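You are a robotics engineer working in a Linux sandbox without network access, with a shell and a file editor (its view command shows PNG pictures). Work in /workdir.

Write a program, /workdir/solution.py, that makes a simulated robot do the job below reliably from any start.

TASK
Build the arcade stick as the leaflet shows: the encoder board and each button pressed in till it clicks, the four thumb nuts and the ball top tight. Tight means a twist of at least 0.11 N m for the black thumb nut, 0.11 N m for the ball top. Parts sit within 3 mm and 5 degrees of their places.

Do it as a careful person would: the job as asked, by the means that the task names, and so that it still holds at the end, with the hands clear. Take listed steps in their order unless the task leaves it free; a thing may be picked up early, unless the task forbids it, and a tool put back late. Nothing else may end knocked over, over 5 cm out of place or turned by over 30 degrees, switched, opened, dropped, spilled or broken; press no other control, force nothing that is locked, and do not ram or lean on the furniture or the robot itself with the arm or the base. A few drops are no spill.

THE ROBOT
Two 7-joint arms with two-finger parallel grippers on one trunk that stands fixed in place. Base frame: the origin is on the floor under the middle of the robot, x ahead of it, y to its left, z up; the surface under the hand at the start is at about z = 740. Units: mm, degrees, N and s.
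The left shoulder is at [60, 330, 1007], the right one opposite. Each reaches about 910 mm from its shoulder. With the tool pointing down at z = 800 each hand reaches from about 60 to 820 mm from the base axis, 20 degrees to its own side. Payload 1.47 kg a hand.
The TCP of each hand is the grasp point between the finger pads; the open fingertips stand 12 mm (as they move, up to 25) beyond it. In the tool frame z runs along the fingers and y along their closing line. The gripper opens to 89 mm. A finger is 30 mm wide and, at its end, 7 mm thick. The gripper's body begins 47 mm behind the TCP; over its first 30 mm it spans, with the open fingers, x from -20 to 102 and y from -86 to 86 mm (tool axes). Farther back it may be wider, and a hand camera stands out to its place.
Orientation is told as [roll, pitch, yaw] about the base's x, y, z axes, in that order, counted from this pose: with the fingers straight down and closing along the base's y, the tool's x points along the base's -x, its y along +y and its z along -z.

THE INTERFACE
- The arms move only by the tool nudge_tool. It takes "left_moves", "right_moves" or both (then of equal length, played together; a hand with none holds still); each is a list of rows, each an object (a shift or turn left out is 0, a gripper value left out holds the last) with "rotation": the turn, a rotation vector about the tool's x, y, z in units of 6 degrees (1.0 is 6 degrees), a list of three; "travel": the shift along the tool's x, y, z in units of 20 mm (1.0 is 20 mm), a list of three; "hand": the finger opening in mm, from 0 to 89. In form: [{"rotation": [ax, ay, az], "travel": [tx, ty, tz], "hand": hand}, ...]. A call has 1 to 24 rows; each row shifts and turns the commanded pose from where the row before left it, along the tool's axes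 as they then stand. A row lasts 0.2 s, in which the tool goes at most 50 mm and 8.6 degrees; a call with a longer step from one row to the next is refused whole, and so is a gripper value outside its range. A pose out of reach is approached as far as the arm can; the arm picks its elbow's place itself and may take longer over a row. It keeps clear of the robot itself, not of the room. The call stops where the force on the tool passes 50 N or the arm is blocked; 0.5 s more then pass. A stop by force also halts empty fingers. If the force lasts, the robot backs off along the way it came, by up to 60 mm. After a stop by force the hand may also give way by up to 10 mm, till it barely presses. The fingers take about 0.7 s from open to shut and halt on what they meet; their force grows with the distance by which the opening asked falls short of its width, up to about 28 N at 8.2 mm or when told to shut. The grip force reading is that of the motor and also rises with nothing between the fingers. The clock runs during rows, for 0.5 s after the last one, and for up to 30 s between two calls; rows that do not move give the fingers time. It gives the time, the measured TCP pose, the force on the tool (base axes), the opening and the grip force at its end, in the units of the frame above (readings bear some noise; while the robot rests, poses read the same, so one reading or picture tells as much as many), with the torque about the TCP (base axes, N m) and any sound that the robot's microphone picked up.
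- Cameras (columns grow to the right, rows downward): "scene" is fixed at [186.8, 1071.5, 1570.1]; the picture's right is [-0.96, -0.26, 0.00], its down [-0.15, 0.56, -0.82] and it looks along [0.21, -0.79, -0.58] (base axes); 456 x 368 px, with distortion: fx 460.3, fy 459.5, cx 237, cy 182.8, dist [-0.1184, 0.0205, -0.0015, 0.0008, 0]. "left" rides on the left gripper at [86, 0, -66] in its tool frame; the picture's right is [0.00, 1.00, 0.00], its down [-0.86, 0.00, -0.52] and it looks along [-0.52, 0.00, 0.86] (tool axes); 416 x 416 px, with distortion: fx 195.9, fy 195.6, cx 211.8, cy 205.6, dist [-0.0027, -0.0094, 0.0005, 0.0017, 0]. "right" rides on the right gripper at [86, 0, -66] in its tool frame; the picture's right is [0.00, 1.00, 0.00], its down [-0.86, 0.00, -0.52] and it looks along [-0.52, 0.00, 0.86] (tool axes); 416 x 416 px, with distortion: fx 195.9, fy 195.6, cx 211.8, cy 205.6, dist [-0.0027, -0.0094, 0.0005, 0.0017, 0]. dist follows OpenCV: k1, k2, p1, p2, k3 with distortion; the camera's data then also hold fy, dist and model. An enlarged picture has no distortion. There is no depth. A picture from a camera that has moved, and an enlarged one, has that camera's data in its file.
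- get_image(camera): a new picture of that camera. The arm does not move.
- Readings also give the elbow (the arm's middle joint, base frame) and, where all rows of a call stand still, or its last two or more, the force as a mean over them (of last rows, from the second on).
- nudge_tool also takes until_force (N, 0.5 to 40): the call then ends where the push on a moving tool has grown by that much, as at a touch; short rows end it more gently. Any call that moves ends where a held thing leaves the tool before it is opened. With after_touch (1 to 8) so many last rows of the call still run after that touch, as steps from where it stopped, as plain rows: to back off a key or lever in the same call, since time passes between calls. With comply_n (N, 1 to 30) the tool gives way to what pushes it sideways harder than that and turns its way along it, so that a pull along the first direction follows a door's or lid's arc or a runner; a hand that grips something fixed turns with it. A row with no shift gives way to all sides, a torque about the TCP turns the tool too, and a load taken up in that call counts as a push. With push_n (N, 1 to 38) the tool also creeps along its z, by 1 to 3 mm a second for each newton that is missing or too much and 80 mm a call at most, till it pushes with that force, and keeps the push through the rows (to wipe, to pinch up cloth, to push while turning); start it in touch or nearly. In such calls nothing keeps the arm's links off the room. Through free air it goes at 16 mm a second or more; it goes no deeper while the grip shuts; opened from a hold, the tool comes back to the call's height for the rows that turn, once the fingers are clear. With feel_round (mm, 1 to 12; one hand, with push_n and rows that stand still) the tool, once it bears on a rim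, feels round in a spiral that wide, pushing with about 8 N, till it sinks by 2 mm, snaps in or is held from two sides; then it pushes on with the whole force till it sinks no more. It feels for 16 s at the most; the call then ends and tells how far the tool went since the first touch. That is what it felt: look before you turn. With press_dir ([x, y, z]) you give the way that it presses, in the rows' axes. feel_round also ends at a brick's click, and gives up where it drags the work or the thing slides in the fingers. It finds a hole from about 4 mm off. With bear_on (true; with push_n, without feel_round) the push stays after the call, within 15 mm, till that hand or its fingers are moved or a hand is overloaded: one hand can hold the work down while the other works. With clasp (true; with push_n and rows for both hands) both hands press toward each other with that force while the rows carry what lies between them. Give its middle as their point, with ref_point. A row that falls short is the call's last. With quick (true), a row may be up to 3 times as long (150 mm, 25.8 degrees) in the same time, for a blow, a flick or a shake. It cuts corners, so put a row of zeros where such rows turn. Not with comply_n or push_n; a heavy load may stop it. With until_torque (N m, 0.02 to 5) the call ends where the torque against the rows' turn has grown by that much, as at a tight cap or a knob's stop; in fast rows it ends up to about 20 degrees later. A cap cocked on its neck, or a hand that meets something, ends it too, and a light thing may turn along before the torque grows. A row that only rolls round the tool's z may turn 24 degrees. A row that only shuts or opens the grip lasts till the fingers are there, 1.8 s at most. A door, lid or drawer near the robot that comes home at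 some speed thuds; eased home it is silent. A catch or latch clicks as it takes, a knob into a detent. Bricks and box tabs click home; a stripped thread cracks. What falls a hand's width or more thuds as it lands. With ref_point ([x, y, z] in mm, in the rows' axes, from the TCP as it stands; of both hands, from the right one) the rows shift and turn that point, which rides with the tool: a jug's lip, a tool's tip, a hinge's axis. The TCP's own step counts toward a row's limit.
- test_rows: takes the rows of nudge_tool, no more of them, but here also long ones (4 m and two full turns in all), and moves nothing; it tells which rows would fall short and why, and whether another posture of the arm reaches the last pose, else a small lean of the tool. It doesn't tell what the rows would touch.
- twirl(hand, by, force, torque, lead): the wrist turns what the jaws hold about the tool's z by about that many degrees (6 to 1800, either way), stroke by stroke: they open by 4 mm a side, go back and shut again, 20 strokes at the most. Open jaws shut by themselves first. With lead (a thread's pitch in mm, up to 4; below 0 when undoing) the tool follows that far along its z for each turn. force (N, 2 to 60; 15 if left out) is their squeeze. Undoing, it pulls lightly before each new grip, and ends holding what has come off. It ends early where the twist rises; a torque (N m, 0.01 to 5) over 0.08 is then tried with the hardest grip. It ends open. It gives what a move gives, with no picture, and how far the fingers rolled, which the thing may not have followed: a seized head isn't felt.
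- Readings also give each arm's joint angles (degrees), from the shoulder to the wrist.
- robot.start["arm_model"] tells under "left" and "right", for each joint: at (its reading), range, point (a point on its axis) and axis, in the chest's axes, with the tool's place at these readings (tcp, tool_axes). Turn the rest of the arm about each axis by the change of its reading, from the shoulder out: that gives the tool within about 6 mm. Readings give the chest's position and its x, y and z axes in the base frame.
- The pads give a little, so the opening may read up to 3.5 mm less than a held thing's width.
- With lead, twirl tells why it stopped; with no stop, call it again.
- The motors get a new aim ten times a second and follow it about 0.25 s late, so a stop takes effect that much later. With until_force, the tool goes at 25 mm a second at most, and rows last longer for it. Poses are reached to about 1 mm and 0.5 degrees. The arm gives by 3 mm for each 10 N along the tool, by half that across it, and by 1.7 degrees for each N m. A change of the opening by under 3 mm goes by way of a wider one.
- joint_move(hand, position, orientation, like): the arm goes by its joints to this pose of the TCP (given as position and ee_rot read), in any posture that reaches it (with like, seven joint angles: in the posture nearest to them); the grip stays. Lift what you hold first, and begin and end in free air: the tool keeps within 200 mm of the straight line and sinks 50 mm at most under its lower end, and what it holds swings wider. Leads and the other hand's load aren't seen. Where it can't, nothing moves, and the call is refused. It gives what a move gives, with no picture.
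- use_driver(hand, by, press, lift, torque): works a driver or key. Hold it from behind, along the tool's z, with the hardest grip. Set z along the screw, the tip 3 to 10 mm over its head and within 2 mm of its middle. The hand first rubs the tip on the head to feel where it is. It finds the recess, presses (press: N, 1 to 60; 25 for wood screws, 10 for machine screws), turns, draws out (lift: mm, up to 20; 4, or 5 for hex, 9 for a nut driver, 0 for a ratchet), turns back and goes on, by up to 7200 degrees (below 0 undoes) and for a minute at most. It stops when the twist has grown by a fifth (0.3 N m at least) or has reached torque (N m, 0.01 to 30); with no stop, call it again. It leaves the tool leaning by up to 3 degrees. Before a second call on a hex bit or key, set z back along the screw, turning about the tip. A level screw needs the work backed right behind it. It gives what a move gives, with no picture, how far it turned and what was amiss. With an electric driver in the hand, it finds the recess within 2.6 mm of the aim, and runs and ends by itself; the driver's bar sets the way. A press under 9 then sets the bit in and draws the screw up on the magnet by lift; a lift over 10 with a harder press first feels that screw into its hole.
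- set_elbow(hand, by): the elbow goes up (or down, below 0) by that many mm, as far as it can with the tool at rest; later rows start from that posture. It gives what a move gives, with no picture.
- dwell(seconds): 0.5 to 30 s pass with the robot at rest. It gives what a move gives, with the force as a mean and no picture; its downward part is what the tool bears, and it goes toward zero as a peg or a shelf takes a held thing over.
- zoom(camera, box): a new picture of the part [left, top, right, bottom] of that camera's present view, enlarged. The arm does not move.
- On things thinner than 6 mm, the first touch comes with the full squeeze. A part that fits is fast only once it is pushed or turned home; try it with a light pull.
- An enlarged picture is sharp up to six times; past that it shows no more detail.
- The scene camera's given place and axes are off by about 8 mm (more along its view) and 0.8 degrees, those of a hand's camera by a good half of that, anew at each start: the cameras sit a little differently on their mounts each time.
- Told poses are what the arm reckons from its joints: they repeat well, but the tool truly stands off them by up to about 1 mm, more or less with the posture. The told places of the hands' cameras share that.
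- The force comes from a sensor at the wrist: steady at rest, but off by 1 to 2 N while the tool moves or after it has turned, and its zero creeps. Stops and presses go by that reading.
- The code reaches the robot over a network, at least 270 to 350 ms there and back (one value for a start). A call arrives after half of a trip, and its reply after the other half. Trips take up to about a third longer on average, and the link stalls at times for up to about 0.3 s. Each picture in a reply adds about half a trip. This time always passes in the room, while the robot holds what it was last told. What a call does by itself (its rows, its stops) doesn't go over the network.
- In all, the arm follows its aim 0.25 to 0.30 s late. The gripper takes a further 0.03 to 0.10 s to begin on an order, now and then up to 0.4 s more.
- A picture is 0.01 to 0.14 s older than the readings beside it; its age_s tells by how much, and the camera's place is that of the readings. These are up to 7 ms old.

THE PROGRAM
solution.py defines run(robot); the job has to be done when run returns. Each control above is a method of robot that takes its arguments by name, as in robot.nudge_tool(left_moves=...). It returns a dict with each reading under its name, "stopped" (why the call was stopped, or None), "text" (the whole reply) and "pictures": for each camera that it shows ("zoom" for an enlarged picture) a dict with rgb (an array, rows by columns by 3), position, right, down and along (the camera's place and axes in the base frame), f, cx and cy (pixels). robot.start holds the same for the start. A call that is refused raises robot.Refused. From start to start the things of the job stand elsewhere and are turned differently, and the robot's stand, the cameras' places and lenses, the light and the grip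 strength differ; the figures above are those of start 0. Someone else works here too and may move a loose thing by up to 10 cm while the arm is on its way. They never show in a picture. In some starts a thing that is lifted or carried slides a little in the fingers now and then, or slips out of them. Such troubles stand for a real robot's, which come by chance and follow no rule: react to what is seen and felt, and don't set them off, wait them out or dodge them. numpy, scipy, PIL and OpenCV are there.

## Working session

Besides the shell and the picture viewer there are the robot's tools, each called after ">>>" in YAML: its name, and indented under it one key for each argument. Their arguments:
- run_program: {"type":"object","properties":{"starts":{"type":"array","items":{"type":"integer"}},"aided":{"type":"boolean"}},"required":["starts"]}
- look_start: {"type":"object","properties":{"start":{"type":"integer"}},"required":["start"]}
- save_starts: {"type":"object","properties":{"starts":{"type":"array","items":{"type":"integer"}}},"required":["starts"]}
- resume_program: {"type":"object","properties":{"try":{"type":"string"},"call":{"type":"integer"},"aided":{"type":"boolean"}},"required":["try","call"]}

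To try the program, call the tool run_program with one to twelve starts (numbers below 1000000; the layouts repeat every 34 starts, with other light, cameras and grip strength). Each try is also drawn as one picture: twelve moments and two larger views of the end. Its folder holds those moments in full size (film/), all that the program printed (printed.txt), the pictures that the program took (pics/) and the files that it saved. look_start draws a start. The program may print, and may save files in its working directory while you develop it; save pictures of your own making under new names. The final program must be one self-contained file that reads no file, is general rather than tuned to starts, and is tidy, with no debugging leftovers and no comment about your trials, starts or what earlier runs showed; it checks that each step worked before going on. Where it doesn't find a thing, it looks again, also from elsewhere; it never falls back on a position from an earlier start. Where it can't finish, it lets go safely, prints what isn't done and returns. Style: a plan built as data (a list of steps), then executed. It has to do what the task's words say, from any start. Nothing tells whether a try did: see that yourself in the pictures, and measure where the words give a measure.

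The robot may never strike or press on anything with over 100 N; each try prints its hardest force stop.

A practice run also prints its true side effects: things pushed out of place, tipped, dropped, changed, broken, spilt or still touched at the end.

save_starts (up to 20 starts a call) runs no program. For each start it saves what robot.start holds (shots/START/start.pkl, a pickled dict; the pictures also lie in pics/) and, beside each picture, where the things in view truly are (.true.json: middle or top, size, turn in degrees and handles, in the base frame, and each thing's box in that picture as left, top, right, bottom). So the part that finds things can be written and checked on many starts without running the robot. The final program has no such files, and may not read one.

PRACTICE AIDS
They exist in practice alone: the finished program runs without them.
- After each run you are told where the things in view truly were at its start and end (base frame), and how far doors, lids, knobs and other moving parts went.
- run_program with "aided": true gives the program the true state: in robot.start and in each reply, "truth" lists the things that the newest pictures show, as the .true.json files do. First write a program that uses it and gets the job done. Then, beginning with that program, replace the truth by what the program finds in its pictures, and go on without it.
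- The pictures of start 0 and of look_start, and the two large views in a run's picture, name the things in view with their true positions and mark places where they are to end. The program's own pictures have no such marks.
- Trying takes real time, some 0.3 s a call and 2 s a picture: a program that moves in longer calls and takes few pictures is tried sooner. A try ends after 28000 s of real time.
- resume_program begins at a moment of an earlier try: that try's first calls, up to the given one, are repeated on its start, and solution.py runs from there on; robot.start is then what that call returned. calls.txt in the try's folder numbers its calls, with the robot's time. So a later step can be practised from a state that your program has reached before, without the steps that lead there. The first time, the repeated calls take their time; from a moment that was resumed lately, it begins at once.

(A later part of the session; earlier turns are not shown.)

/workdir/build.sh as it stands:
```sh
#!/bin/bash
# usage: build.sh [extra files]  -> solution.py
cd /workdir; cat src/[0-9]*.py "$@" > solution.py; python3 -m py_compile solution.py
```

```bash
cd /workdir && cat src/10_geom.py src/12_block.py src/20_view.py src/25_find.py; sed -n 1,106p src/50_grasp.py
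```

```text
# ---------------------------------------------------------------- geometry

X, Y, Z = np.eye(3)
TOOL_DOWN = np.diag([-1.0, 1.0, -1.0])


def vec(*values):
    return np.array(values, float)


def norm(v):
    return np.sqrt(np.einsum("...i,...i", v, v))


def unit(v):
    return v / np.maximum(norm(v), 1e-9)[..., None]


def turn(rotvec):
    """Rotation matrix of a rotation vector in degrees."""
    return cv2.Rodrigues(np.radians(np.asarray(rotvec, float)))[0]


def turn_of(matrix):
    return Rotation.from_matrix(matrix).as_rotvec(degrees=True)


def angle(a, b):
    return np.degrees(np.arccos(np.clip(unit(a) @ unit(b), -1, 1)))


def swing(a, b, most=180):
    """The least rotation that takes the direction a to b, or that many degrees toward it."""
    axis = np.cross(a, b)
    if norm(axis) < 1e-6:
        axis = np.cross(a, Y if abs(unit(a)[1]) < 0.9 else X)
    return turn(unit(axis) * min(most, angle(a, b)))


def heading(v):
    return np.degrees(np.arctan2(v[1], v[0]))


def roll_pitch_yaw(matrix):
    yaw = heading(matrix[:, 0])
    rest = turn(Z * -yaw) @ matrix
    return [float(value) for value in (heading([rest[1, 1], -rest[1, 2]]), heading([rest[0, 0], -rest[2, 0]]), yaw)]


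def wrap(degrees, period=360):
    return (degrees + period / 2) % period - period / 2


def down(yaw, lean=0.0):
    """Tool axes with the fingers down; a lean above 0 lifts the camera's side."""
    return turn(Z * yaw) @ TOOL_DOWN @ turn(Y * lean)


@dataclass(eq=False)
class Pose:
    p: np.ndarray
    R: np.ndarray = field(default_factory=lambda: np.eye(3))

    def __call__(self, points):
        return np.asarray(points, float) @ self.R.T + self.p

    def __matmul__(self, other):
        return Pose(self(other.p), self.R @ other.R)

    def __add__(self, shift):
        return Pose(self.p + shift, self.R)

    @property
    def inv(self):
        return Pose(-self.R.T @ self.p, self.R.T)

    @property
    def axis(self):
        return self.R[:, 2]

    @property
    def yaw(self):
        return wrap(heading(self.R[:, 1]) - 90)

    def turn_to(self, other):
        return norm(turn_of(other.R @ self.R.T))

    def varied(self, change):
        """Shifted by change[:3] and turned about its own origin by change[3:]."""
        return Pose(self.p + change[:3], turn(change[3:]) @ self.R)

    def turned(self, rotation, pivot):
        return Pose(pivot + rotation @ (self.p - pivot), rotation @ self.R)


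def between(start, end, step, turn_step, least=1):
    """Evenly spaced poses after start, up to end."""
    change = np.r_[end.p - start.p, turn_of(end.R @ start.R.T)]
    count = int(np.ceil(max(1, least, norm(change[:3]) / step, norm(change[3:]) / turn_step)))
    return [start.varied(change * k / count) for k in range(1, count + 1)]


def circle(x, y, z, radius, bright, count=40):
    """Edge samples (point, tangent, polarity); bright is 1 outside, -1 inside, 0 either."""
    a = np.arange(count) * 2 * np.pi / count
    c, s, one = np.cos(a), np.sin(a), np.ones(count)
    return np.column_stack([x + radius * c, y + radius * s, z * one, -s, c, 0 * one, bright * one])


def line(start, end, count):
    """Edge samples of a straight edge of either polarity."""
    shares = (np.arange(count)[:, None] + 0.5) / max(count, 1)
    return np.column_stack([start + (end - start) * shares, np.tile(unit(end - start), (count, 1)), 0 * shares])


def corners(half_x, half_y, z=0.0):
    return vec([half_x, half_y, z], [-half_x, half_y, z], [-half_x, -half_y, z], [half_x, -half_y, z])


def rectangle(x, y, z, half_x, half_y, bright, count=20, trim=2.0):
    """Edge samples of a level rectangle, as for a circle, without its corners."""
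    ends = corners(half_x, half_y) + [x, y, z]
    return np.array([[*(a + unit(b - a) * s), *unit(b - a), bright]
                     for a, b in zip(ends, np.roll(ends, -1, 0))
                     for s in np.linspace(trim, norm(b - a) - trim, count)])


def placed(edges, pose):
    return np.column_stack([pose(edges[:, :3]), edges[:, 3:6] @ pose.R.T, edges[:, 6:]])


@dataclass(eq=False)
class Block:
    """An obstacle that stands on the table: a rounded box up to the height of its pose."""
    pose: Pose
    half: tuple = (0.0, 0.0)
    radius: float = 0.0

    @property
    def top(self):
        return self.pose.p[2]

    def aside(self, points):
        beyond = np.abs((points - self.pose.p) @ self.pose.R[:, :2]) - self.half
        return norm(np.maximum(beyond, 0)) + np.minimum(beyond.max(-1), 0) - self.radius

    def distance(self, points):
        aside, above = self.aside(points), points[..., 2] - self.top
        return np.where((aside > 0) & (above > 0), np.hypot(aside, above), np.maximum(aside, above))


# ---------------------------------------------------------------- pictures

CAMERA = Pose(vec(86.4, 0, -66), vec([0, -0.8559, -0.5171], [1, 0, 0], [0, -0.5171, 0.8559]))


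def sample(image, uv):
    """Image values at pixel places of any shape (..., 2)."""
    flat = uv.reshape(-1, uv.shape[-2], 2).astype(np.float32)
    out = cv2.remap(image, flat, None, cv2.INTER_LINEAR, borderMode=cv2.BORDER_REPLICATE)
    return out.reshape(uv.shape[:-1] + image.shape[2:])


class View:
    """An undistorted picture with its camera's pose."""

    def __init__(self, picture, tool, mount):
        self.rgb = cv2.GaussianBlur(np.asarray(picture["rgb"], np.float32), (0, 0), 0.7)
        self.gray = self.rgb.mean(axis=2)
        self.size = vec(*self.gray.shape[::-1])
        self.told_f, self.centre = picture["f"], vec(picture["cx"], picture["cy"])
        self.tool = tool
        self.set_mount(mount)

    def set_mount(self, mount):
        self.pose = self.tool @ CAMERA.varied(mount[:6])
        self.f = self.told_f * (1 + mount[6] / 100)

    def project(self, points):
        local = (points - self.pose.p) @ self.pose.R
        return local[..., :2] / np.maximum(local[..., 2:], 1.0) * self.f + self.centre

    def ray(self, uv):
        xy = (np.asarray(uv, float) - self.centre) / self.f
        return unit(np.concatenate([xy, np.ones_like(xy[..., :1])], -1) @ self.pose.R.T)

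    def on_level(self, uv, z):
        ray = self.ray(uv)
        return self.pose.p + ray * (z - self.pose.p[2]) / ray[..., 2:]

    def scale(self, point):
        """Pixels to a mm at that point."""
        return self.f / max((point - self.pose.p) @ self.pose.axis, 1.0)

    def inside(self, uv, margin=2):
        return ((uv > margin) & (uv < self.size - 1 - margin)).all(-1)

    def trace(self, edges):
        """Where edge samples lie in the picture, and their normals there."""
        uv = self.project(edges[:, :3])
        along = unit(self.project(edges[:, :3] + 0.1 * edges[:, 3:6]) - uv)
        return uv, np.column_stack([-along[:, 1], along[:, 0]])

    @cached_property
    def tones(self):
        """The picture with its shadows brightened."""
        return 16 * np.sqrt(self.rgb + 4)

    @cached_property
    def grain(self):
        return edge_grain(self.tones)


def doubled(normal):
    """A direction with its angle doubled, so that it equals its opposite."""
    return np.stack([normal[..., 0] ** 2 - normal[..., 1] ** 2, 2 * normal[..., 0] * normal[..., 1]], -1)


def edge_grain(image):
    """The doubled direction of the edges at each pixel, nearly of length 1 where they stand out of the noise."""
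    slope = np.stack(np.gradient(image, axis=(1, 0)), -1)
    strength = cv2.GaussianBlur((slope ** 2).sum((2, 3)), (0, 0), 0.8)
    return cv2.GaussianBlur(doubled(slope).sum(2), (0, 0), 0.8) / (strength + 6 * np.median(strength) + 20)[..., None]


def match_edges(view, edges, reach, image=None, least=2.0):
    """Seeks each edge sample within reach pixels: its place, its normal, and if it is seen.

    In a given gray image the edges' polarity counts; else any change of colour does.
    """
    uv, normal = view.trace(edges)
    steps = np.arange(-round(reach * 2) - 2, round(reach * 2) + 3) / 2
    profile = sample(view.tones if image is None else image, uv[:, None] + normal[:, None] * steps[:, None])
    slope = profile[:, 2:] - profile[:, :-2]
    slope = norm(slope) if image is None else slope * edges[:, 6:7]
    before, here, after, steps = slope[:, :-2], slope[:, 1:-1], slope[:, 2:], steps[2:-2]
    merit = np.where((here >= before) & (here > after), here, 0) * (1 - 0.5 * (steps / (reach + 0.5)) ** 2)
    rows, best = np.arange(len(uv)), merit.argmax(1)
    a, b, c = before[rows, best], here[rows, best], after[rows, best]
    offset = steps[best] + np.clip(0.25 * (c - a) / np.maximum(2 * b - a - c, 1e-6), -0.5, 0.5)
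    return uv + normal * offset[:, None], normal, (merit[rows, best] > least) & view.inside(uv)


# ---------------------------------------------------------------- the case

RIM = rectangle(0, 0, -1, *CASE_HALF, 1, 50, 12)
MAT_TINT = np.float32([-2.5, 1.5, 1.5])


def ground_of(view, z, pitch, border=20):
    """A level grid over what the view shows at height z."""
    ends = view.on_level((corners(1, 1)[:, :2] + 1) * view.size / 2, z)
    low, high = np.maximum(ends.min(0), view.pose.p - 420) - border, np.minimum(ends.max(0), view.pose.p + 420) + border
    xs, ys = np.arange(low[0], high[0], pitch), np.arange(low[1], high[1], pitch)
    return np.dstack(np.meshgrid(xs, ys, [z], indexing="ij"))


def faces_camera(view, edges, up=Z):
    """Whether the upright wall under each edge sample is turned toward the camera."""
    return ((view.pose.p - edges[:, :3]) * np.cross(edges[:, 3:6], up)).sum(1) > -2


def search_level(view, edges, z, yaws, pitch, image=None):
    """The level pose at height z at which the edge samples match the picture best, and its score."""
    half = int(norm(edges[:, :2]).max() / pitch) + 2
    grid = ground_of(view, z, pitch, half * pitch)
    uv = view.project(grid)
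    if image is None:
        slope = -edge_grain(sample(view.tones, uv)) * [1, -1]
    else:
        slope = np.dstack(np.gradient(cv2.GaussianBlur(sample(image, uv), (0, 0), 1.0)))
        slope /= norm(slope)[..., None] + 3
    slope, best = np.float32(slope * view.inside(uv)[..., None]), (None, -1.0)
    for yaw in yaws:
        turned = placed(edges, Pose(np.zeros(3), turn(Z * yaw)))
        normal = np.cross(turned[:, 3:6], Z)[:, :2]
        kernel = np.zeros((2 * half + 1, 2 * half + 1, 2), np.float32)
        cells = np.round(turned[:, :2] / pitch).astype(int) + half
        np.add.at(kernel, (cells[:, 0], cells[:, 1]), doubled(normal) if image is None else normal * turned[:, 6:7])
        score = cv2.matchTemplate(slope, kernel, cv2.TM_CCORR) / len(edges)
        if score.max() > best[1]:
            row, column = np.unravel_index(score.argmax(), score.shape)
            best = Pose(grid[row + half, column + half], turn(Z * yaw)), score.max()
    return best


def calibrate(views, case):
    """The camera's mount and the case's pose that best explain the rim in all views."""
    def moved(x):
        return case.varied(np.r_[x[7:10], 0, 0, x[10]])

    def misses(x):
        rim = moved(x)(RIM[:, :3])
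        out = [x[:7] * [0.05, 0.05, 0.05, 0.5, 0.5, 0.5, 5]]
        for view, (found, normal, seen) in zip(views, matches):
            view.set_mount(x[:7])
            out.append(((view.project(rim) - found) * normal).sum(1)[seen])
        return np.concatenate(out)

    x = np.zeros(11)
    for reach in (16, 10, 5, 2, 2):
        edges, matches = placed(RIM, moved(x)), []
        for view in views:
            view.set_mount(x[:7])
            found, normal, seen = match_edges(view, edges, reach, view.rgb @ MAT_TINT if reach > 2 else view.gray, 4)
            matches.append((found, normal, seen & ~faces_camera(view, edges)))
        x = least_squares(misses, x, loss="cauchy", f_scale=reach / 3).x
    return x[:7], moved(x), np.mean(np.abs(misses(x)) < 0.7)


# ---------------------------------------------------------------- grasps

PAD = 15.7          # half the width of a finger
HAND_GAP = 1.2      # what each of two hands leaves free beside a part's waist
ASIDES = (0, 6, -6, 11, -11)    # how far off the middle of the pads a part may be held
BALL_TILT = 30      # how far the hand may lean to take or leave a ball that has rolled


@dataclass(eq=False)
class Grasp:
    pose: Pose
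    width: float
    cost: float
    opening: float = 0.0
    gap: float = 0.0

    @property
    def slack(self):
        """How far the hand may fall short of the grasp: more where it is known to be cramped."""
        return 1.8 + np.clip(1 - self.gap, 0, 1.5)


def lying_holds(thing):
    """A round part on its side is held with one end sticking out for the other hand, or if need be by its middle."""
    kind, pose = thing.kind, thing.pose
    for end, depth in itertools.product((-1, 1), (6, 4.5, 3)):
        along = pose.axis * end
        closing = unit(np.cross(along, Z))
        axes = np.column_stack([along, closing, np.cross(along, closing)])
        for shift in (0, 6) if kind is SLEEVE else (0,):
            tips = pose(Z * kind.waist) + axes @ [PAD + HAND_GAP + shift, 0, depth]
            yield 1.5 * (end + 1) * (kind is not SLEEVE) + 6 - depth + shift / 3, axes, tips, kind.width(end)
        spans = (closing, kind.size[2] + 1), (along, kind.size[0])
        for (way, width), aside, lean in itertools.product(spans, ASIDES, (0, 12, -12)):
            axes = down(heading(way), lean)
            yield 20 - depth + abs(aside) / 5 + abs(lean) / 4, axes, pose.p + axes @ [aside, 0, depth], width


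def askew_holds(thing):
    """With the fingers more upright than the part, a lever is held by its shaft and a board by its long edges."""
    pose = thing.pose
    for lean in (0,) if thing.kind is LEVER else (0, 8, 15):
        axes = swing(Z, pose.axis, lean) @ down(heading(pose.axis if thing.kind is LEVER else pose.R[:, 1]))
        if thing.kind is LEVER:
            point, width, asides = pose(Z * 44), 9.5, (0, -6)
        else:
            section = pose([(x, 0, z) for x in (-22, 22) for z in (-3, 8.5)]) @ axes
            point, width, asides = axes @ [*section.mean(0)[:2], section[1::2, 2].max()], np.ptp(section[:, 1]), ASIDES
        for aside, depth, yaw in itertools.product(asides, (7, 4), (0, 180)):
            cost = 18 - depth + abs(aside) / 5 + 10 * thing.lies
            yield cost, axes @ turn(Z * yaw), point + axes @ [aside, 0, depth], width


def upturned_holds(thing):
    """A round part on its head is held by its foot, for the other hand to take, or if need be aslant by its middle."""
    kind, pose = thing.kind, thing.pose
    radii, heights = np.transpose(kind.profile)
    for yaw, aside, lean in itertools.product(range(0, 360, 15), ASIDES, (0, 12, -12, 22, -22)):
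        axes = pose.R @ turn(Z * yaw) @ turn(Y * lean)
        z, width = (2, 2 * np.interp(0, heights, radii)) if lean else (kind.waist - HAND_GAP, kind.width(-1))
        cost = 3 * bool(aside) + abs(aside) / 5 + 15 * bool(lean) + abs(lean) / 4
        yield cost, axes, pose(Z * z) + axes[:, 0] * aside, width


def holds(thing):
    """The ways to hold the thing: cost, tool axes, the point between the fingertips, and its width there."""
    kind, pose = thing.kind, thing.pose
    if kind is BALL:
        pose = Pose(pose.p, swing(Z, pose.axis, BALL_TILT))
    elif not kind.profile:
        yield from askew_holds(thing)
    elif pose.axis[2] < 0.5:
        yield from lying_holds(thing) if thing.lies else upturned_holds(thing)
        return
    leans = (0, 10, -10, 20, -20) + (-35, 55) * bool(pose.axis[2] < 0.7) + (90, -90) * bool(pose.axis[2] < 0.5)
    for yaw, aside in itertools.product(range(90, 450, kind.symmetry or 15), ASIDES):
        for (rise, z), lean in itertools.product(enumerate(np.linspace(*kind.grip_z, 3)), leans):
            axes, cost = pose.R @ down(yaw, lean), 3 * bool(aside) + abs(aside) / 5 + 1.2 * rise + abs(lean) / 4
            if axes[2, 2] < -0.5:
                yield cost, axes, pose(Z * z) + axes[:, 0] * aside, kind.width(1)


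def best_grasp(arm, thing, blocks, failed):
    """The grasp that is plainest and keeps clearest of the blocks, unlike those that failed; None if out of reach."""
    grasps, best = [], None
    for cost, axes, tips, width in holds(thing):
        grasps += [Grasp(Pose(tips - axes[:, 2] * fingertip(width), axes), width, cost + extra, width + play)
                   for play, extra in ((11, 0), (7, 1), (4, 2.5))]
    for grasp in sorted(grasps, key=lambda g: g.cost):
        if best and grasp.cost >= best.cost:
            break
        if not arm.chain.within_reach(grasp.pose):
            continue
        grasp.gap = clearance(blocks, grasp.pose, grasp.opening)
        grasp.cost += max(0, 3.5 - grasp.gap) ** 2 / 2
        for pose in failed:
            apart = norm(pose.p - grasp.pose.p)
            grasp.cost += 8 * (apart < 15 and abs(pose.R[:, 1] @ grasp.pose.R[:, 1]) > 0.85)
            grasp.cost += 20 * (apart < 4 and pose.turn_to(grasp.pose) < 6)
        if best is None or grasp.cost < best.cost:
            grasp.cost += arm.effort(grasp.pose + (Z * 85 - grasp.pose.axis * 30), grasp.pose) / 200
            if grasp.cost < (best.cost if best else np.inf):
                best = grasp
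    return best
```

```bash
cd /workdir && ./build.sh && cp -r src src_v037 && cp solution.py solution_v037.py && grep -nE 'open\(|pickle|truth|imwrite|print\(' solution.py; md5sum solution.py
```

```text
251:        marks = self.marks[self.in_the_open(self.marks, eye, -0.03)]
252:        return np.vstack([outline[self.in_the_open(outline, eye, 1)], marks])
254:    def in_the_open(self, edges, eye, until):
2257:            print(f"{step.title}: {trouble}")
2278:        print(f"the hands could not be drawn back: {trouble}")
2279:    print("not done: " + "; ".join(step.title for step in undone) if undone else "the arcade stick is built")
57972c44b1aee009cd19f9a24a721640  solution.py
```

>>> run_program:
  starts: [68,71,75,79,85,88,92,96,97,100,123,162]
  aided: false

```text
start 68: the program ran to its end; ended at 2434 s after 907 calls; force stops 0; side effects: none; picture: runs/037_start68/film.png
truly, at the start (base frame, mm): lever unit middle [490.0, -123.0, 797.0], turned 179.0 degrees; button panel middle [408.0, 345.0, 774.0], turned 0.0 degrees; shaft sleeve middle [544.0, -144.0, 767.0], turned 50.0 degrees; dust washer middle [286.0, -55.0, 764.0], turned -90.0 degrees; encoder board middle [573.0, -233.0, 754.0], turned 146.0 degrees; black thumb nut middle [327.0, -132.0, 758.0], turned 131.0 degrees; black thumb nut middle [248.0, 231.0, 758.0], turned -62.0 degrees; black thumb nut middle [390.0, 218.0, 758.0], turned 42.0 degrees; black thumb nut middle [545.0, -27.0, 758.0], turned -96.0 degrees; large button middle [273.0, -140.0, 764.0], turned 61.0 degrees; large button middle [574.0, -354.0, 764.0], turned 80.0 degrees; large button middle [405.0, -118.0, 764.0], turned 134.0 degrees; large button middle [370.0, -390.0, 753.0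], turned -177.0 degrees; large button middle [501.0, -313.0, 764.0], turned -153.0 degrees; large button middle [494.0, -374.0, 753.0], turned -81.0 degrees; large button middle [383.0, -223.0, 764.0], turned -32.0 degrees
truly, at the end (base frame, mm): lever unit middle [428.0, 133.0, 802.0], turned -179.0 degrees; button panel middle [432.0, 55.0, 807.0], turned -90.0 degrees; shaft sleeve middle [429.0, 134.0, 821.0], turned 51.0 degrees; dust washer middle [428.0, 133.0, 810.0], turned -91.0 degrees; encoder board middle [432.0, 13.0, 767.0], turned -91.0 degrees; black thumb nut middle [504.0, -63.0, 816.0], turned -93.0 degrees; black thumb nut middle [506.0, 173.0, 816.0], turned -79.0 degrees; black thumb nut middle [358.0, -62.0, 816.0], turned -104.0 degrees; black thumb nut middle [360.0, 174.0, 816.0], turned 21.0 degrees; large button middle [432.0, 69.0, 804.0], turned 56.0 degrees; large button middle [393.0, 70.0, 804.0], turned 77.0 degrees; large button middle [407.0, 32.0, 804.0], turned 100.0 degrees; large button middle [446.0, 32.0, 804.0], turned -144.0 degrees; large button middle [406.0, -5.0, 804.0], turned -153.0 degrees; large button middle [445.0, -5.0, 804.0], turned -78.0 degrees; large button middle [400.0, -42.0, 804.0], turned -36.0 degrees
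fit the encoder board at (0, -42): the fingers did not close on the encoder board
fit the button panel at (0, 0): the panel is not between the hands
the arcade stick is built

start 71: the program ran to its end; ended at 2486 s after 947 calls; force stops 0; side effects: none; picture: runs/037_start71/film.png
truly, at the start (base frame, mm): lever unit middle [686.0, -282.0, 786.0], turned 67.0 degrees; button panel middle [458.0, 345.0, 774.0], turned 0.0 degrees; shaft sleeve middle [393.0, -123.0, 767.0], turned 135.0 degrees; dust washer middle [336.0, -55.0, 764.0], turned -90.0 degrees; encoder board middle [612.0, -331.0, 759.0], turned -88.0 degrees; black thumb nut middle [556.0, 213.0, 758.0], turned 142.0 degrees; black thumb nut middle [356.0, -139.0, 758.0], turned 75.0 degrees; black thumb nut middle [314.0, 124.0, 758.0], turned -70.0 degrees; black thumb nut middle [487.0, 359.0, 758.0], turned -80.0 degrees; large button middle [323.0, -214.0, 764.0], turned -11.0 degrees; large button middle [379.0, -272.0, 764.0], turned 53.0 degrees; large button middle [608.0, -48.0, 764.0], turned -68.0 degrees; large button middle [584.0, -143.0, 764.0], turned -98.0 degrees; large button middle [308.0, -300.0, 764.0], turned -84.0 degrees; large button middle [387.0, -204.0, 764.0], turned 149.0 degrees; large button middle [291.0, -132.0, 764.0], turned -91.0 degrees
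truly, at the end (base frame, mm): lever unit middle [477.0, 133.0, 802.0], turned 91.0 degrees; button panel middle [481.0, 55.0, 807.0], turned -90.0 degrees; shaft sleeve middle [477.0, 133.0, 821.0], turned 136.0 degrees; dust washer middle [477.0, 133.0, 810.0], turned -90.0 degrees; encoder board middle [481.0, 13.0, 767.0], turned -90.0 degrees; black thumb nut middle [408.0, 173.0, 816.0], turned -25.0 degrees; black thumb nut middle [555.0, -63.0, 816.0], turned 110.0 degrees; black thumb nut middle [409.0, -63.0, 816.0], turned -99.0 degrees; black thumb nut middle [554.0, 173.0, 816.0], turned -51.0 degrees; large button middle [442.0, 69.0, 804.0], turned -11.0 degrees; large button middle [481.0, 69.0, 804.0], turned 48.0 degrees; large button middle [495.0, 33.0, 804.0], turned -82.0 degrees; large button middle [456.0, 32.0, 804.0], turned -103.0 degrees; large button middle [495.0, -4.0, 804.0], turned -86.0 degrees; large button middle [456.0, -5.0, 804.0], turned 146.0 degrees; large button middle [489.0, -42.0, 804.0], turned -94.0 degrees
the arcade stick is built

start 75: the program ran to its end; ended at 2434 s after 903 calls; force stops 0; side effects: none; picture: runs/037_start75/film.png
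truly, at the start (base frame, mm): lever unit middle [520.0, -175.0, 797.0], turned -62.0 degrees; button panel middle [408.0, 345.0, 774.0], turned 0.0 degrees; shaft sleeve middle [320.0, 176.0, 767.0], turned -134.0 degrees; dust washer middle [286.0, -55.0, 764.0], turned -90.0 degrees; encoder board middle [536.0, -275.0, 765.0], turned -90.0 degrees; black thumb nut middle [320.0, 234.0, 758.0], turned 172.0 degrees; black thumb nut middle [224.0, -78.0, 747.0], turned 140.0 degrees; black thumb nut middle [243.0, 245.0, 758.0], turned -67.0 degrees; black thumb nut middle [252.0, 128.0, 758.0], turned 109.0 degrees; large button middle [397.0, -375.0, 753.0], turned -31.0 degrees; large button middle [547.0, -395.0, 753.0], turned 78.0 degrees; large button middle [399.0, -177.0, 764.0], turned 15.0 degrees; large button middle [461.0, -250.0, 764.0], turned -19.0 degrees; large button middle [620.0, -328.0, 753.0], turned 85.0 degrees; large button middle [621.0, -227.0, 753.0], turned 81.0 degrees; large button middle [247.0, -331.0, 764.0], turned 156.0 degrees
truly, at the end (base frame, mm): lever unit middle [428.0, 133.0, 802.0], turned 1.0 degrees; button panel middle [431.0, 55.0, 807.0], turned -90.0 degrees; shaft sleeve middle [427.0, 132.0, 821.0], turned -136.0 degrees; dust washer middle [428.0, 132.0, 810.0], turned -91.0 degrees; encoder board middle [431.0, 13.0, 767.0], turned -90.0 degrees; black thumb nut middle [358.0, -63.0, 816.0], turned 111.0 degrees; black thumb nut middle [505.0, 172.0, 816.0], turned 75.0 degrees; black thumb nut middle [504.0, -64.0, 816.0], turned 176.0 degrees; black thumb nut middle [359.0, 173.0, 816.0], turned 135.0 degrees; large button middle [392.0, 69.0, 804.0], turned -34.0 degrees; large button middle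 [431.0, 69.0, 804.0], turned -169.0 degrees; large button middle [445.0, 32.0, 804.0], turned 11.0 degrees; large button middle [406.0, 32.0, 804.0], turned -13.0 degrees; large button middle [406.0, -5.0, 804.0], turned 155.0 degrees; large button middle [445.0, -5.0, 804.0], turned 78.0 degrees; large button middle [439.0, -42.0, 804.0], turned 155.0 degrees
the arcade stick is built

start 79: the program ran to its end; ended at 2442 s after 988 calls; force stops 0; side effects: none; picture: runs/037_start79/film.png
truly, at the start (base frame, mm): lever unit middle [604.0, -196.0, 797.0], turned 71.0 degrees; button panel middle [458.0, 345.0, 774.0], turned 0.0 degrees; shaft sleeve middle [549.0, -99.0, 767.0], turned 144.0 degrees; dust washer middle [336.0, -55.0, 764.0], turned -90.0 degrees; encoder board middle [356.0, -354.0, 754.0], turned -106.0 degrees; black thumb nut middle [253.0, 84.0, 747.0], turned 78.0 degrees; black thumb nut middle [370.0, 221.0, 758.0], turned 35.0 degrees; black thumb nut middle [295.0, 308.0, 758.0], turned -142.0 degrees; black thumb nut middle [610.0, -52.0, 758.0], turned 111.0 degrees; large button middle [418.0, -241.0, 764.0], turned -80.0 degrees; large button middle [683.0, -356.0, 753.0], turned 169.0 degrees; large button middle [445.0, -138.0, 764.0], turned 178.0 degrees; large button middle [577.0, -372.0, 753.0], turned 157.0 degrees; large button middle [512.0, -194.0, 764.0], turned -26.0 degrees; large button middle [557.0, -289.0, 764.0], turned -160.0 degrees; large button middle [336.0, -207.0, 764.0], turned 178.0 degrees
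truly, at the end (base frame, mm): lever unit middle [478.0, 134.0, 802.0], turned 91.0 degrees; button panel middle [482.0, 56.0, 807.0], turned -90.0 degrees; shaft sleeve middle [478.0, 133.0, 821.0], turned -180.0 degrees; dust washer middle [478.0, 134.0, 810.0], turned -90.0 degrees; black thumb nut middle [555.0, 174.0, 816.0], turned -172.0 degrees; black thumb nut middle [409.0, -62.0, 816.0], turned -25.0 degrees; black thumb nut middle [409.0, 174.0, 816.0], turned -115.0 degrees; black thumb nut middle [555.0, -62.0, 816.0], turned -65.0 degrees; large button middle [482.0, 70.0, 804.0], turned -79.0 degrees; large button middle [443.0, 70.0, 804.0], turned 172.0 degrees; large button middle [457.0, 33.0, 804.0], turned 177.0 degrees; large button middle [496.0, 33.0, 804.0], turned 161.0 degrees; large button middle [457.0, -4.0, 804.0], turned -33.0 degrees; large button middle [496.0, -4.0, 804.0], turned -156.0 degrees; large button middle [451.0, -41.0, 804.0], turned 178.0 degrees; large button middle [490.0, -41.0, 804.0], turned 70.0 degrees
fit the yellow large button at (14, -60): the large button has slipped out of the fingers
the arcade stick is built

start 85: the program ran to its end; ended at 2965 s after 1292 calls; force stops 0; side effects: none; picture: runs/037_start85/film.png
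truly, at the start (base frame, mm): lever unit middle [614.0, -261.0, 786.0], turned 6.0 degrees; button panel middle [408.0, 395.0, 774.0], turned 0.0 degrees; shaft sleeve middle [335.0, -195.0, 767.0], turned -65.0 degrees; dust washer middle [286.0, -5.0, 764.0], turned -90.0 degrees; encoder board middle [520.0, -111.0, 759.0], turned 96.0 degrees; black thumb nut middle [201.0, 11.0, 747.0], turned -13.0 degrees; black thumb nut middle [451.0, -102.0, 758.0], turned 83.0 degrees; black thumb nut middle [271.0, 297.0, 758.0], turned 52.0 degrees; black thumb nut middle [406.0, 269.0, 758.0], turned 157.0 degrees; large button middle [416.0, -260.0, 764.0], turned -115.0 degrees; large button middle [538.0, -286.0, 764.0], turned -139.0 degrees; large button middle [329.0, -296.0, 764.0], turned 108.0 degrees; large button middle [334.0, -85.0, 764.0], turned -31.0 degrees; large button middle [269.0, -223.0, 764.0], turned 88.0 degrees; large button middle [551.0, -23.0, 764.0], turned -13.0 degrees; large button middle [249.0, -106.0, 764.0], turned -177.0 degrees
truly, at the end (base frame, mm): lever unit middle [428.0, 183.0, 802.0], turned 1.0 degrees; button panel middle [433.0, 105.0, 807.0], turned -90.0 degrees; shaft sleeve middle [428.0, 183.0, 821.0], turned -62.0 degrees; dust washer middle [428.0, 183.0, 810.0], turned -90.0 degrees; encoder board middle [432.0, 63.0, 767.0], turned 90.0 degrees; black thumb nut middle [505.0, 223.0, 816.0], turned -110.0 degrees; black thumb nut middle [359.0, 223.0, 816.0], turned 121.0 degrees; black thumb nut middle [505.0, -13.0, 816.0], turned 38.0 degrees; black thumb nut middle [359.0, -13.0, 816.0], turned 8.0 degrees; large button middle [394.0, 119.0, 804.0], turned -117.0 degrees; large button middle [433.0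, 119.0, 804.0], turned -138.0 degrees; large button middle [447.0, 82.0, 804.0], turned 140.0 degrees; large button middle [408.0, 82.0, 804.0], turned -36.0 degrees; large button middle [447.0, 45.0, 804.0], turned 82.0 degrees; large button middle [408.0, 45.0, 804.0], turned -28.0 degrees; large button middle [441.0, 8.0, 804.0], turned -176.0 degrees
fit the thumb nut at (73, 118): the thumb nut is no longer where it was seen
fit the ball top at (-4, 78): the ball top does not go in
the arcade stick is built

start 88: the program ran to its end; ended at 2544 s after 976 calls; force stops 0; side effects: none; picture: runs/037_start88/film.png
truly, at the start (base frame, mm): lever unit middle [533.0, -150.0, 797.0], turned -90.0 degrees; button panel middle [408.0, 345.0, 774.0], turned 0.0 degrees; shaft sleeve middle [271.0, -220.0, 767.0], turned 157.0 degrees; dust washer middle [286.0, -55.0, 764.0], turned -90.0 degrees; encoder board middle [621.0, -263.0, 751.0], turned -5.0 degrees; black thumb nut middle [269.0, 327.0, 758.0], turned 82.0 degrees; black thumb nut middle [560.0, 105.0, 758.0], turned -26.0 degrees; black thumb nut middle [206.0, -119.0, 747.0], turned 173.0 degrees; black thumb nut middle [545.0, 241.0, 758.0], turned -175.0 degrees; large button middle [259.0, 37.0, 764.0], turned 164.0 degrees; large button middle [447.0, -113.0, 764.0], turned 116.0 degrees; large button middle [568.0, -80.0, 764.0], turned -94.0 degrees; large button middle [360.0, -343.0, 764.0], turned 126.0 degrees; large button middle [483.0, -303.0, 764.0], turned -96.0 degrees; large button middle [470.0, -200.0, 764.0], turned -10.0 degrees; large button middle [324.0, -217.0, 764.0], turned -137.0 degrees
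truly, at the end (base frame, mm): lever unit middle [428.0, 133.0, 802.0], turned -89.0 degrees; button panel middle [433.0, 55.0, 807.0], turned -90.0 degrees; shaft sleeve middle [427.0, 133.0, 821.0], turned 161.0 degrees; dust washer middle [428.0, 133.0, 810.0], turned -90.0 degrees; encoder board middle [432.0, 13.0, 767.0], turned 90.0 degrees; black thumb nut middle [505.0, -63.0, 816.0], turned -90.0 degrees; black thumb nut middle [359.0, 173.0, 816.0], turned 91.0 degrees; black thumb nut middle [359.0, -63.0, 816.0], turned 117.0 degrees; black thumb nut middle [504.0, 173.0, 816.0], turned -149.0 degrees; large button middle [433.0, 69.0, 804.0], turned -149.0 degrees; large button middle [394.0, 69.0, 804.0], turned 117.0 degrees; large button middle [408.0, 32.0, 804.0], turned -108.0 degrees; large button middle [447.0, 32.0, 804.0], turned 123.0 degrees; large button middle [447.0, -5.0, 804.0], turned -102.0 degrees; large button middle [408.0, -5.0, 804.0], turned -6.0 degrees; large button middle [402.0, -42.0, 804.0], turned -138.0 degrees
fit the thumb nut at (73, -118): the thumb nut has not run home
fit the green large button at (8, -97): the fingers met something beside the large button
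the arcade stick is built

start 92: the program ran to its end; ended at 2579 s after 1089 calls; force stops 0; side effects: none; picture: runs/037_start92/film.png
truly, at the start (base frame, mm): lever unit middle [305.0, -267.0, 797.0], turned -37.0 degrees; button panel middle [458.0, 345.0, 774.0], turned 0.0 degrees; shaft sleeve middle [346.0, 190.0, 767.0], turned 159.0 degrees; dust washer middle [336.0, -55.0, 764.0], turned -90.0 degrees; encoder board middle [600.0, -353.0, 755.0], turned -22.0 degrees; black thumb nut middle [271.0, 203.0, 747.0], turned -65.0 degrees; black thumb nut middle [289.0, 113.0, 758.0], turned 149.0 degrees; black thumb nut middle [336.0, -115.0, 758.0], turned 164.0 degrees; black thumb nut middle [290.0, 235.0, 758.0], turned -5.0 degrees; large button middle [303.0, -401.0, 753.0], turned -178.0 degrees; large button middle [525.0, -196.0, 764.0], turned -179.0 degrees; large button middle [614.0, -241.0, 764.0], turned 72.0 degrees; large button middle [377.0, -387.0, 755.0], turned -168.0 degrees; large button middle [445.0, -335.0, 764.0], turned -174.0 degrees; large button middle [561.0, -123.0, 764.0], turned 128.0 degrees; large button middle [468.0, -144.0, 764.0], turned -10.0 degrees
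truly, at the end (base frame, mm): lever unit middle [478.0, 133.0, 802.0], turned 1.0 degrees; button panel middle [482.0, 55.0, 807.0], turned -90.0 degrees; shaft sleeve middle [478.0, 133.0, 821.0], turned 152.0 degrees; dust washer middle [477.0, 133.0, 810.0], turned -90.0 degrees; encoder board middle [482.0, 13.0, 767.0], turned 90.0 degrees; black thumb nut middle [556.0, -62.0, 816.0], turned -116.0 degrees; black thumb nut middle [555.0, 174.0, 816.0], turned 112.0 degrees; black thumb nut middle [409.0, 173.0, 816.0], turned -171.0 degrees; black thumb nut middle [410.0, -63.0, 816.0], turned 24.0 degrees; large button middle [482.0, 69.0, 804.0], turned -124.0 degrees; large button middle [443.0, 69.0, 804.0], turned -178.0 degrees; large button middle [457.0, 32.0, 804.0], turned 73.0 degrees; large button middle [496.0, 33.0, 804.0], turned 27.0 degrees; large button middle [496.0, -4.0, 804.0], turned -176.0 degrees; large button middle [457.0, -5.0, 804.0], turned 124.0 degrees; large button middle [452.0, -42.0, 804.0], turned -12.0 degrees
fit the lever unit at (-4, 78): the lever unit has slid in the fingers
fit the button panel at (0, 0): the panel is not between the hands
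fit the green large button at (8, -97): the large button is no longer where it was seen
the arcade stick is built

start 96: the program ran to its end; ended at 2406 s after 944 calls; force stops 0; side effects: none; picture: runs/037_start96/film.png
truly, at the start (base frame, mm): lever unit middle [510.0, -159.0, 797.0], turned 87.0 degrees; button panel middle [408.0, 395.0, 774.0], turned 0.0 degrees; shaft sleeve middle [220.0, 70.0, 747.0], turned 91.0 degrees; dust washer middle [286.0, -5.0, 764.0], turned -90.0 degrees; encoder board middle [594.0, -303.0, 750.0], turned -141.0 degrees; black thumb nut middle [223.0, 312.0, 747.0], turned -83.0 degrees; black thumb nut middle [387.0, 286.0, 758.0], turned -120.0 degrees; black thumb nut middle [558.0, 204.0, 758.0], turned 78.0 degrees; black thumb nut middle [288.0, -109.0, 758.0], turned -105.0 degrees; large button middle [376.0, -124.0, 764.0], turned -67.0 degrees; large button middle [594.0, -139.0, 753.0], turned 20.0 degrees; large button middle [328.0, -264.0, 764.0], turned 5.0 degrees; large button middle [339.0, -210.0, 764.0], turned -99.0 degrees; large button middle [508.0, -352.0, 753.0], turned -36.0 degrees; large button middle [249.0, 211.0, 764.0], turned 106.0 degrees; large button middle [449.0, -136.0, 764.0], turned -162.0 degrees
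truly, at the end (base frame, mm): lever unit middle [427.0, 184.0, 802.0], turned -179.0 degrees; button panel middle [430.0, 106.0, 807.0], turned -90.0 degrees; shaft sleeve middle [427.0, 184.0, 821.0], turned 168.0 degrees; dust washer middle [427.0, 184.0, 810.0], turned -90.0 degrees; encoder board middle [431.0, 64.0, 767.0], turned -90.0 degrees; black thumb nut middle [504.0, 224.0, 816.0], turned -109.0 degrees; black thumb nut middle [503.0, -12.0, 816.0], turned 82.0 degrees; black thumb nut middle [357.0, -12.0, 816.0], turned 165.0 degrees; black thumb nut middle [358.0, 224.0, 816.0], turned -72.0 degrees; large button middle [430.0, 120.0, 804.0], turned -65.0 degrees; large button middle [391.0, 120.0, 804.0], turned 19.0 degrees; large button middle [444.0, 82.0, 804.0], turned 11.0 degrees; large button middle [405.0, 83.0, 804.0], turned -100.0 degrees; large button middle [444.0, 45.0, 804.0], turned -58.0 degrees; large button middle [405.0, 46.0, 804.0], turned 106.0 degrees; large button middle [399.0, 9.0, 804.0], turned -165.0 degrees
the arcade stick is built

start 97: the program ran to its end; ended at 2383 s after 960 calls; force stops 0; side effects: none; picture: runs/037_start97/film.png
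truly, at the start (base frame, mm): lever unit middle [553.0, -83.0, 797.0], turned 18.0 degrees; button panel middle [408.0, 395.0, 774.0], turned 0.0 degrees; shaft sleeve middle [346.0, -148.0, 767.0], turned -171.0 degrees; dust washer middle [286.0, -5.0, 764.0], turned -90.0 degrees; encoder board middle [542.0, -208.0, 765.0], turned -139.0 degrees; black thumb nut middle [295.0, 198.0, 758.0], turned 117.0 degrees; black thumb nut middle [205.0, 231.0, 747.0], turned 9.0 degrees; black thumb nut middle [551.0, 248.0, 758.0], turned 167.0 degrees; black thumb nut middle [390.0, 279.0, 758.0], turned 66.0 degrees; large button middle [447.0, -209.0, 764.0], turned -178.0 degrees; large button middle [390.0, -212.0, 764.0], turned -75.0 degrees; large button middle [392.0, -352.0, 753.0], turned 169.0 degrees; large button middle [304.0, -321.0, 753.0], turned 159.0 degrees; large button middle [251.0, -182.0, 764.0], turned -68.0 degrees; large button middle [557.0, -1.0, 764.0], turned -9.0 degrees; large button middle [539.0, -334.0, 753.0], turned 140.0 degrees
truly, at the end (base frame, mm): lever unit middle [428.0, 183.0, 802.0], turned 1.0 degrees; button panel middle [432.0, 105.0, 807.0], turned -90.0 degrees; shaft sleeve middle [428.0, 183.0, 821.0], turned -176.0 degrees; dust washer middle [428.0, 183.0, 810.0], turned -90.0 degrees; encoder board middle [432.0, 63.0, 767.0], turned -90.0 degrees; black thumb nut middle [359.0, 223.0, 816.0], turned 142.0 degrees; black thumb nut middle [505.0, 223.0, 816.0], turned 92.0 degrees; black thumb nut middle [359.0, -13.0, 816.0], turned -140.0 degrees; black thumb nut middle [505.0, -13.0, 816.0], turned -65.0 degrees; large button middle [432.0, 119.0, 804.0], turned 174.0 degrees; large button middle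 [393.0, 119.0, 804.0], turned -79.0 degrees; large button middle [407.0, 82.0, 804.0], turned -80.0 degrees; large button middle [446.0, 82.0, 804.0], turned -155.0 degrees; large button middle [446.0, 45.0, 804.0], turned -67.0 degrees; large button middle [407.0, 45.0, 804.0], turned -18.0 degrees; large button middle [440.0, 8.0, 804.0], turned 146.0 degrees
fit the blue large button at (0, 14): the large button is no longer where it was seen
the arcade stick is built

start 100: the program ran to its end; ended at 2473 s after 893 calls; force stops 0; side effects: none; picture: runs/037_start100/film.png
truly, at the start (base frame, mm): lever unit middle [501.0, -85.0, 797.0], turned 70.0 degrees; button panel middle [408.0, 395.0, 774.0], turned 0.0 degrees; shaft sleeve middle [562.0, 88.0, 767.0], turned 26.0 degrees; dust washer middle [286.0, -5.0, 764.0], turned -90.0 degrees; encoder board middle [543.0, -169.0, 759.0], turned -173.0 degrees; black thumb nut middle [226.0, 291.0, 747.0], turned -28.0 degrees; black thumb nut middle [257.0, 217.0, 758.0], turned 33.0 degrees; black thumb nut middle [205.0, -125.0, 747.0], turned 107.0 degrees; large button middle [601.0, -268.0, 753.0], turned -120.0 degrees; large button middle [508.0, -329.0, 753.0], turned -8.0 degrees; large button middle [486.0, -260.0, 764.0], turned 34.0 degrees; large button middle [558.0, 22.0, 764.0], turned -155.0 degrees; large button middle [414.0, -324.0, 753.0], turned -47.0 degrees; large button middle [274.0, -291.0, 764.0], turned 131.0 degrees; large button middle [312.0, 110.0, 764.0], turned 34.0 degrees; large button middle [405.0, -265.0, 764.0], turned -42.0 degrees
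truly, at the end (base frame, mm): lever unit middle [428.0, 182.0, 802.0], turned 91.0 degrees; button panel middle [431.0, 104.0, 807.0], turned -90.0 degrees; shaft sleeve middle [428.0, 182.0, 821.0], turned 29.0 degrees; dust washer middle [427.0, 182.0, 810.0], turned -90.0 degrees; encoder board middle [432.0, 62.0, 767.0], turned -90.0 degrees; black thumb nut middle [359.0, -14.0, 816.0], turned -17.0 degrees; black thumb nut middle [505.0, -14.0, 816.0], turned -176.0 degrees; black thumb nut middle [359.0, 222.0, 816.0], turned 31.0 degrees; black thumb nut middle [505.0, 222.0, 816.0], turned -83.0 degrees; large button middle [392.0, 118.0, 804.0], turned -117.0 degrees; large button middle [431.0, 118.0, 804.0], turned -9.0 degrees; large button middle [445.0, 81.0, 804.0], turned 32.0 degrees; large button middle [406.0, 81.0, 804.0], turned -169.0 degrees; large button middle [406.0, 44.0, 804.0], turned -45.0 degrees; large button middle [445.0, 44.0, 804.0], turned 122.0 degrees; large button middle [439.0, 7.0, 804.0], turned 33.0 degrees
the arcade stick is built

start 123: the program ran to its end; ended at 2477 s after 1001 calls; force stops 0; side effects: none; picture: runs/037_start123/film.png
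truly, at the start (base frame, mm): lever unit middle [524.0, -122.0, 797.0], turned 10.0 degrees; button panel middle [408.0, 395.0, 774.0], turned 0.0 degrees; shaft sleeve middle [369.0, -50.0, 767.0], turned -28.0 degrees; dust washer middle [286.0, -5.0, 764.0], turned -90.0 degrees; encoder board middle [342.0, -220.0, 759.0], turned -24.0 degrees; black thumb nut middle [222.0, 304.0, 748.0], turned -86.0 degrees; black thumb nut middle [253.0, 242.0, 758.0], turned -49.0 degrees; black thumb nut middle [343.0, -135.0, 758.0], turned 38.0 degrees; black thumb nut middle [223.0, 57.0, 747.0], turned -54.0 degrees; large button middle [452.0, -67.0, 764.0], turned -86.0 degrees; large button middle [391.0, -95.0, 764.0], turned -101.0 degrees; large button middle [621.0, -268.0, 753.0], turned 104.0 degrees; large button middle [383.0, -328.0, 753.0], turned -15.0 degrees; large button middle [251.0, -243.0, 764.0], turned -16.0 degrees; large button middle [560.0, -27.0, 764.0], turned -10.0 degrees; large button middle [614.0, -181.0, 753.0], turned -125.0 degrees
truly, at the end (base frame, mm): lever unit middle [428.0, 183.0, 802.0], turned 1.0 degrees; button panel middle [432.0, 104.0, 807.0], turned -90.0 degrees; shaft sleeve middle [428.0, 183.0, 821.0], turned -28.0 degrees; dust washer middle [428.0, 182.0, 810.0], turned -90.0 degrees; encoder board middle [432.0, 63.0, 767.0], turned 91.0 degrees; black thumb nut middle [505.0, 223.0, 816.0], turned -23.0 degrees; black thumb nut middle [505.0, -13.0, 816.0], turned -105.0 degrees; black thumb nut middle [359.0, 222.0, 816.0], turned 68.0 degrees; black thumb nut middle [359.0, -14.0, 816.0], turned -81.0 degrees; large button middle [432.0, 118.0, 804.0], turned -85.0 degrees; large button middle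 [393.0, 118.0, 804.0], turned -101.0 degrees; large button middle [446.0, 81.0, 804.0], turned 101.0 degrees; large button middle [407.0, 81.0, 804.0], turned -12.0 degrees; large button middle [446.0, 44.0, 804.0], turned -18.0 degrees; large button middle [407.0, 44.0, 804.0], turned -23.0 degrees; large button middle [440.0, 7.0, 804.0], turned -124.0 degrees
fit the button panel at (0, 0): the panel is not between the hands
the arcade stick is built

start 162: the program ran to its end; ended at 2385 s after 905 calls; force stops 0; side effects: none; picture: runs/037_start162/film.png
truly, at the start (base frame, mm): lever unit middle [551.0, -161.0, 797.0], turned 24.0 degrees; button panel middle [408.0, 395.0, 774.0], turned 0.0 degrees; shaft sleeve middle [252.0, 109.0, 767.0], turned 28.0 degrees; dust washer middle [286.0, -5.0, 764.0], turned -90.0 degrees; encoder board middle [449.0, -299.0, 754.0], turned -62.0 degrees; black thumb nut middle [251.0, 68.0, 758.0], turned -133.0 degrees; black thumb nut middle [203.0, 314.0, 748.0], turned -66.0 degrees; black thumb nut middle [546.0, 132.0, 758.0], turned -66.0 degrees; black thumb nut middle [483.0, 267.0, 758.0], turned -91.0 degrees; large button middle [421.0, -85.0, 764.0], turned -114.0 degrees; large button middle [516.0, -330.0, 753.0], turned 179.0 degrees; large button middle [440.0, -156.0, 764.0], turned -93.0 degrees; large button middle [624.0, -163.0, 753.0], turned 98.0 degrees; large button middle [311.0, -121.0, 764.0], turned 30.0 degrees; large button middle [272.0, -62.0, 764.0], turned -163.0 degrees; large button middle [361.0, -298.0, 764.0], turned 117.0 degrees
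truly, at the end (base frame, mm): lever unit middle [427.0, 184.0, 802.0], turned 91.0 degrees; button panel middle [430.0, 106.0, 807.0], turned -90.0 degrees; shaft sleeve middle [427.0, 184.0, 821.0], turned 45.0 degrees; dust washer middle [426.0, 184.0, 810.0], turned -76.0 degrees; encoder board middle [431.0, 64.0, 767.0], turned -90.0 degrees; black thumb nut middle [504.0, -13.0, 816.0], turned 53.0 degrees; black thumb nut middle [504.0, 223.0, 816.0], turned -175.0 degrees; black thumb nut middle [358.0, -12.0, 816.0], turned 14.0 degrees; black thumb nut middle [358.0, 224.0, 816.0], turned -50.0 degrees; large button middle [391.0, 120.0, 804.0], turned -114.0 degrees; large button middle [430.0, 120.0, 804.0], turned -178.0 degrees; large button middle [405.0, 83.0, 804.0], turned -55.0 degrees; large button middle [444.0, 83.0, 804.0], turned 101.0 degrees; large button middle [405.0, 46.0, 804.0], turned 31.0 degrees; large button middle [444.0, 46.0, 804.0], turned -160.0 degrees; large button middle [399.0, 9.0, 804.0], turned 130.0 degrees
fit the thumb nut at (73, 118): the thumb nut is no longer where it was seen
the arcade stick is built
```

```bash
cd /workdir; export OMP_NUM_THREADS=1 OPENBLAS_NUM_THREADS=1; R=$(ls runs | grep '^037_'); python3 endv.py $R; ls runs/037_start88 runs/037_start88/film; ls runs/037_start88/pics | head -5; head -c 600 runs/037_start88/calls.txt; cat endv.py
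```

```text
runs/037_start88:
calls.txt
film
film.png
pics
printed.txt
solution.py

runs/037_start88/film:
00_0s.png
01_50s.png
02_150s.png
03_248s.png
04_381s.png
05_607s.png
06_856s.png
07_1132s.png
08_1407s.png
09_1743s.png
10_2149s.png
11_2544s.png
000_left.json
000_left.png
000_right.json
000_right.png
000_scene.json
1 4.4 s joint_move
2 4.7 s zoom
3 5.6 s zoom
4 9.6 s joint_move
5 11.4 s joint_move
6 12.6 s nudge_tool
7 12.9 s zoom
8 16.0 s joint_move
9 16.3 s zoom
10 18.4 s joint_move
11 18.7 s zoom
12 24.0 s joint_move
13 24.3 s zoom
14 27.0 s joint_move
15 27.3 s zoom
16 29.6 s joint_move
17 31.2 s nudge_tool
18 33.0 s nudge_tool
19 35.9 s nudge_tool
20 37.2 s nudge_tool
21 38.6 s nudge_tool
22 42.6 s joint_move
23 45.1 s joint_move
24 46.3 s nudge_tool
25 46.6 s zoom
26 49.7 s joint_move
27 50.0 s zoom
28 52.2 s joint_move
29 52.5 s zoom
30 57.8 s joint_move
31 58.1 s zoom
32 60.8 s joint_move
33 61.1# endv.py run... : last hand-camera picture of each run
import sys,glob,cv2,numpy as np
ims=[]
for r in sys.argv[1:]:
    f=sorted(glob.glob(f'runs/{r}/pics/*_zoom.png'),key=lambda f:int(f.split('/')[-1].split('_')[0]))[-1]
    im=cv2.resize(cv2.imread(f),(380,380),interpolation=cv2.INTER_AREA); cv2.putText(im,r[9:],(3,16),0,.55,(255,0,255),2); ims.append(im)
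while len(ims)%4: ims.append(ims[0]*0)
cv2.imwrite('my/m.png',np.vstack([np.hstack(ims[k:k+4]) for k in range(0,len(ims),4)]))
```

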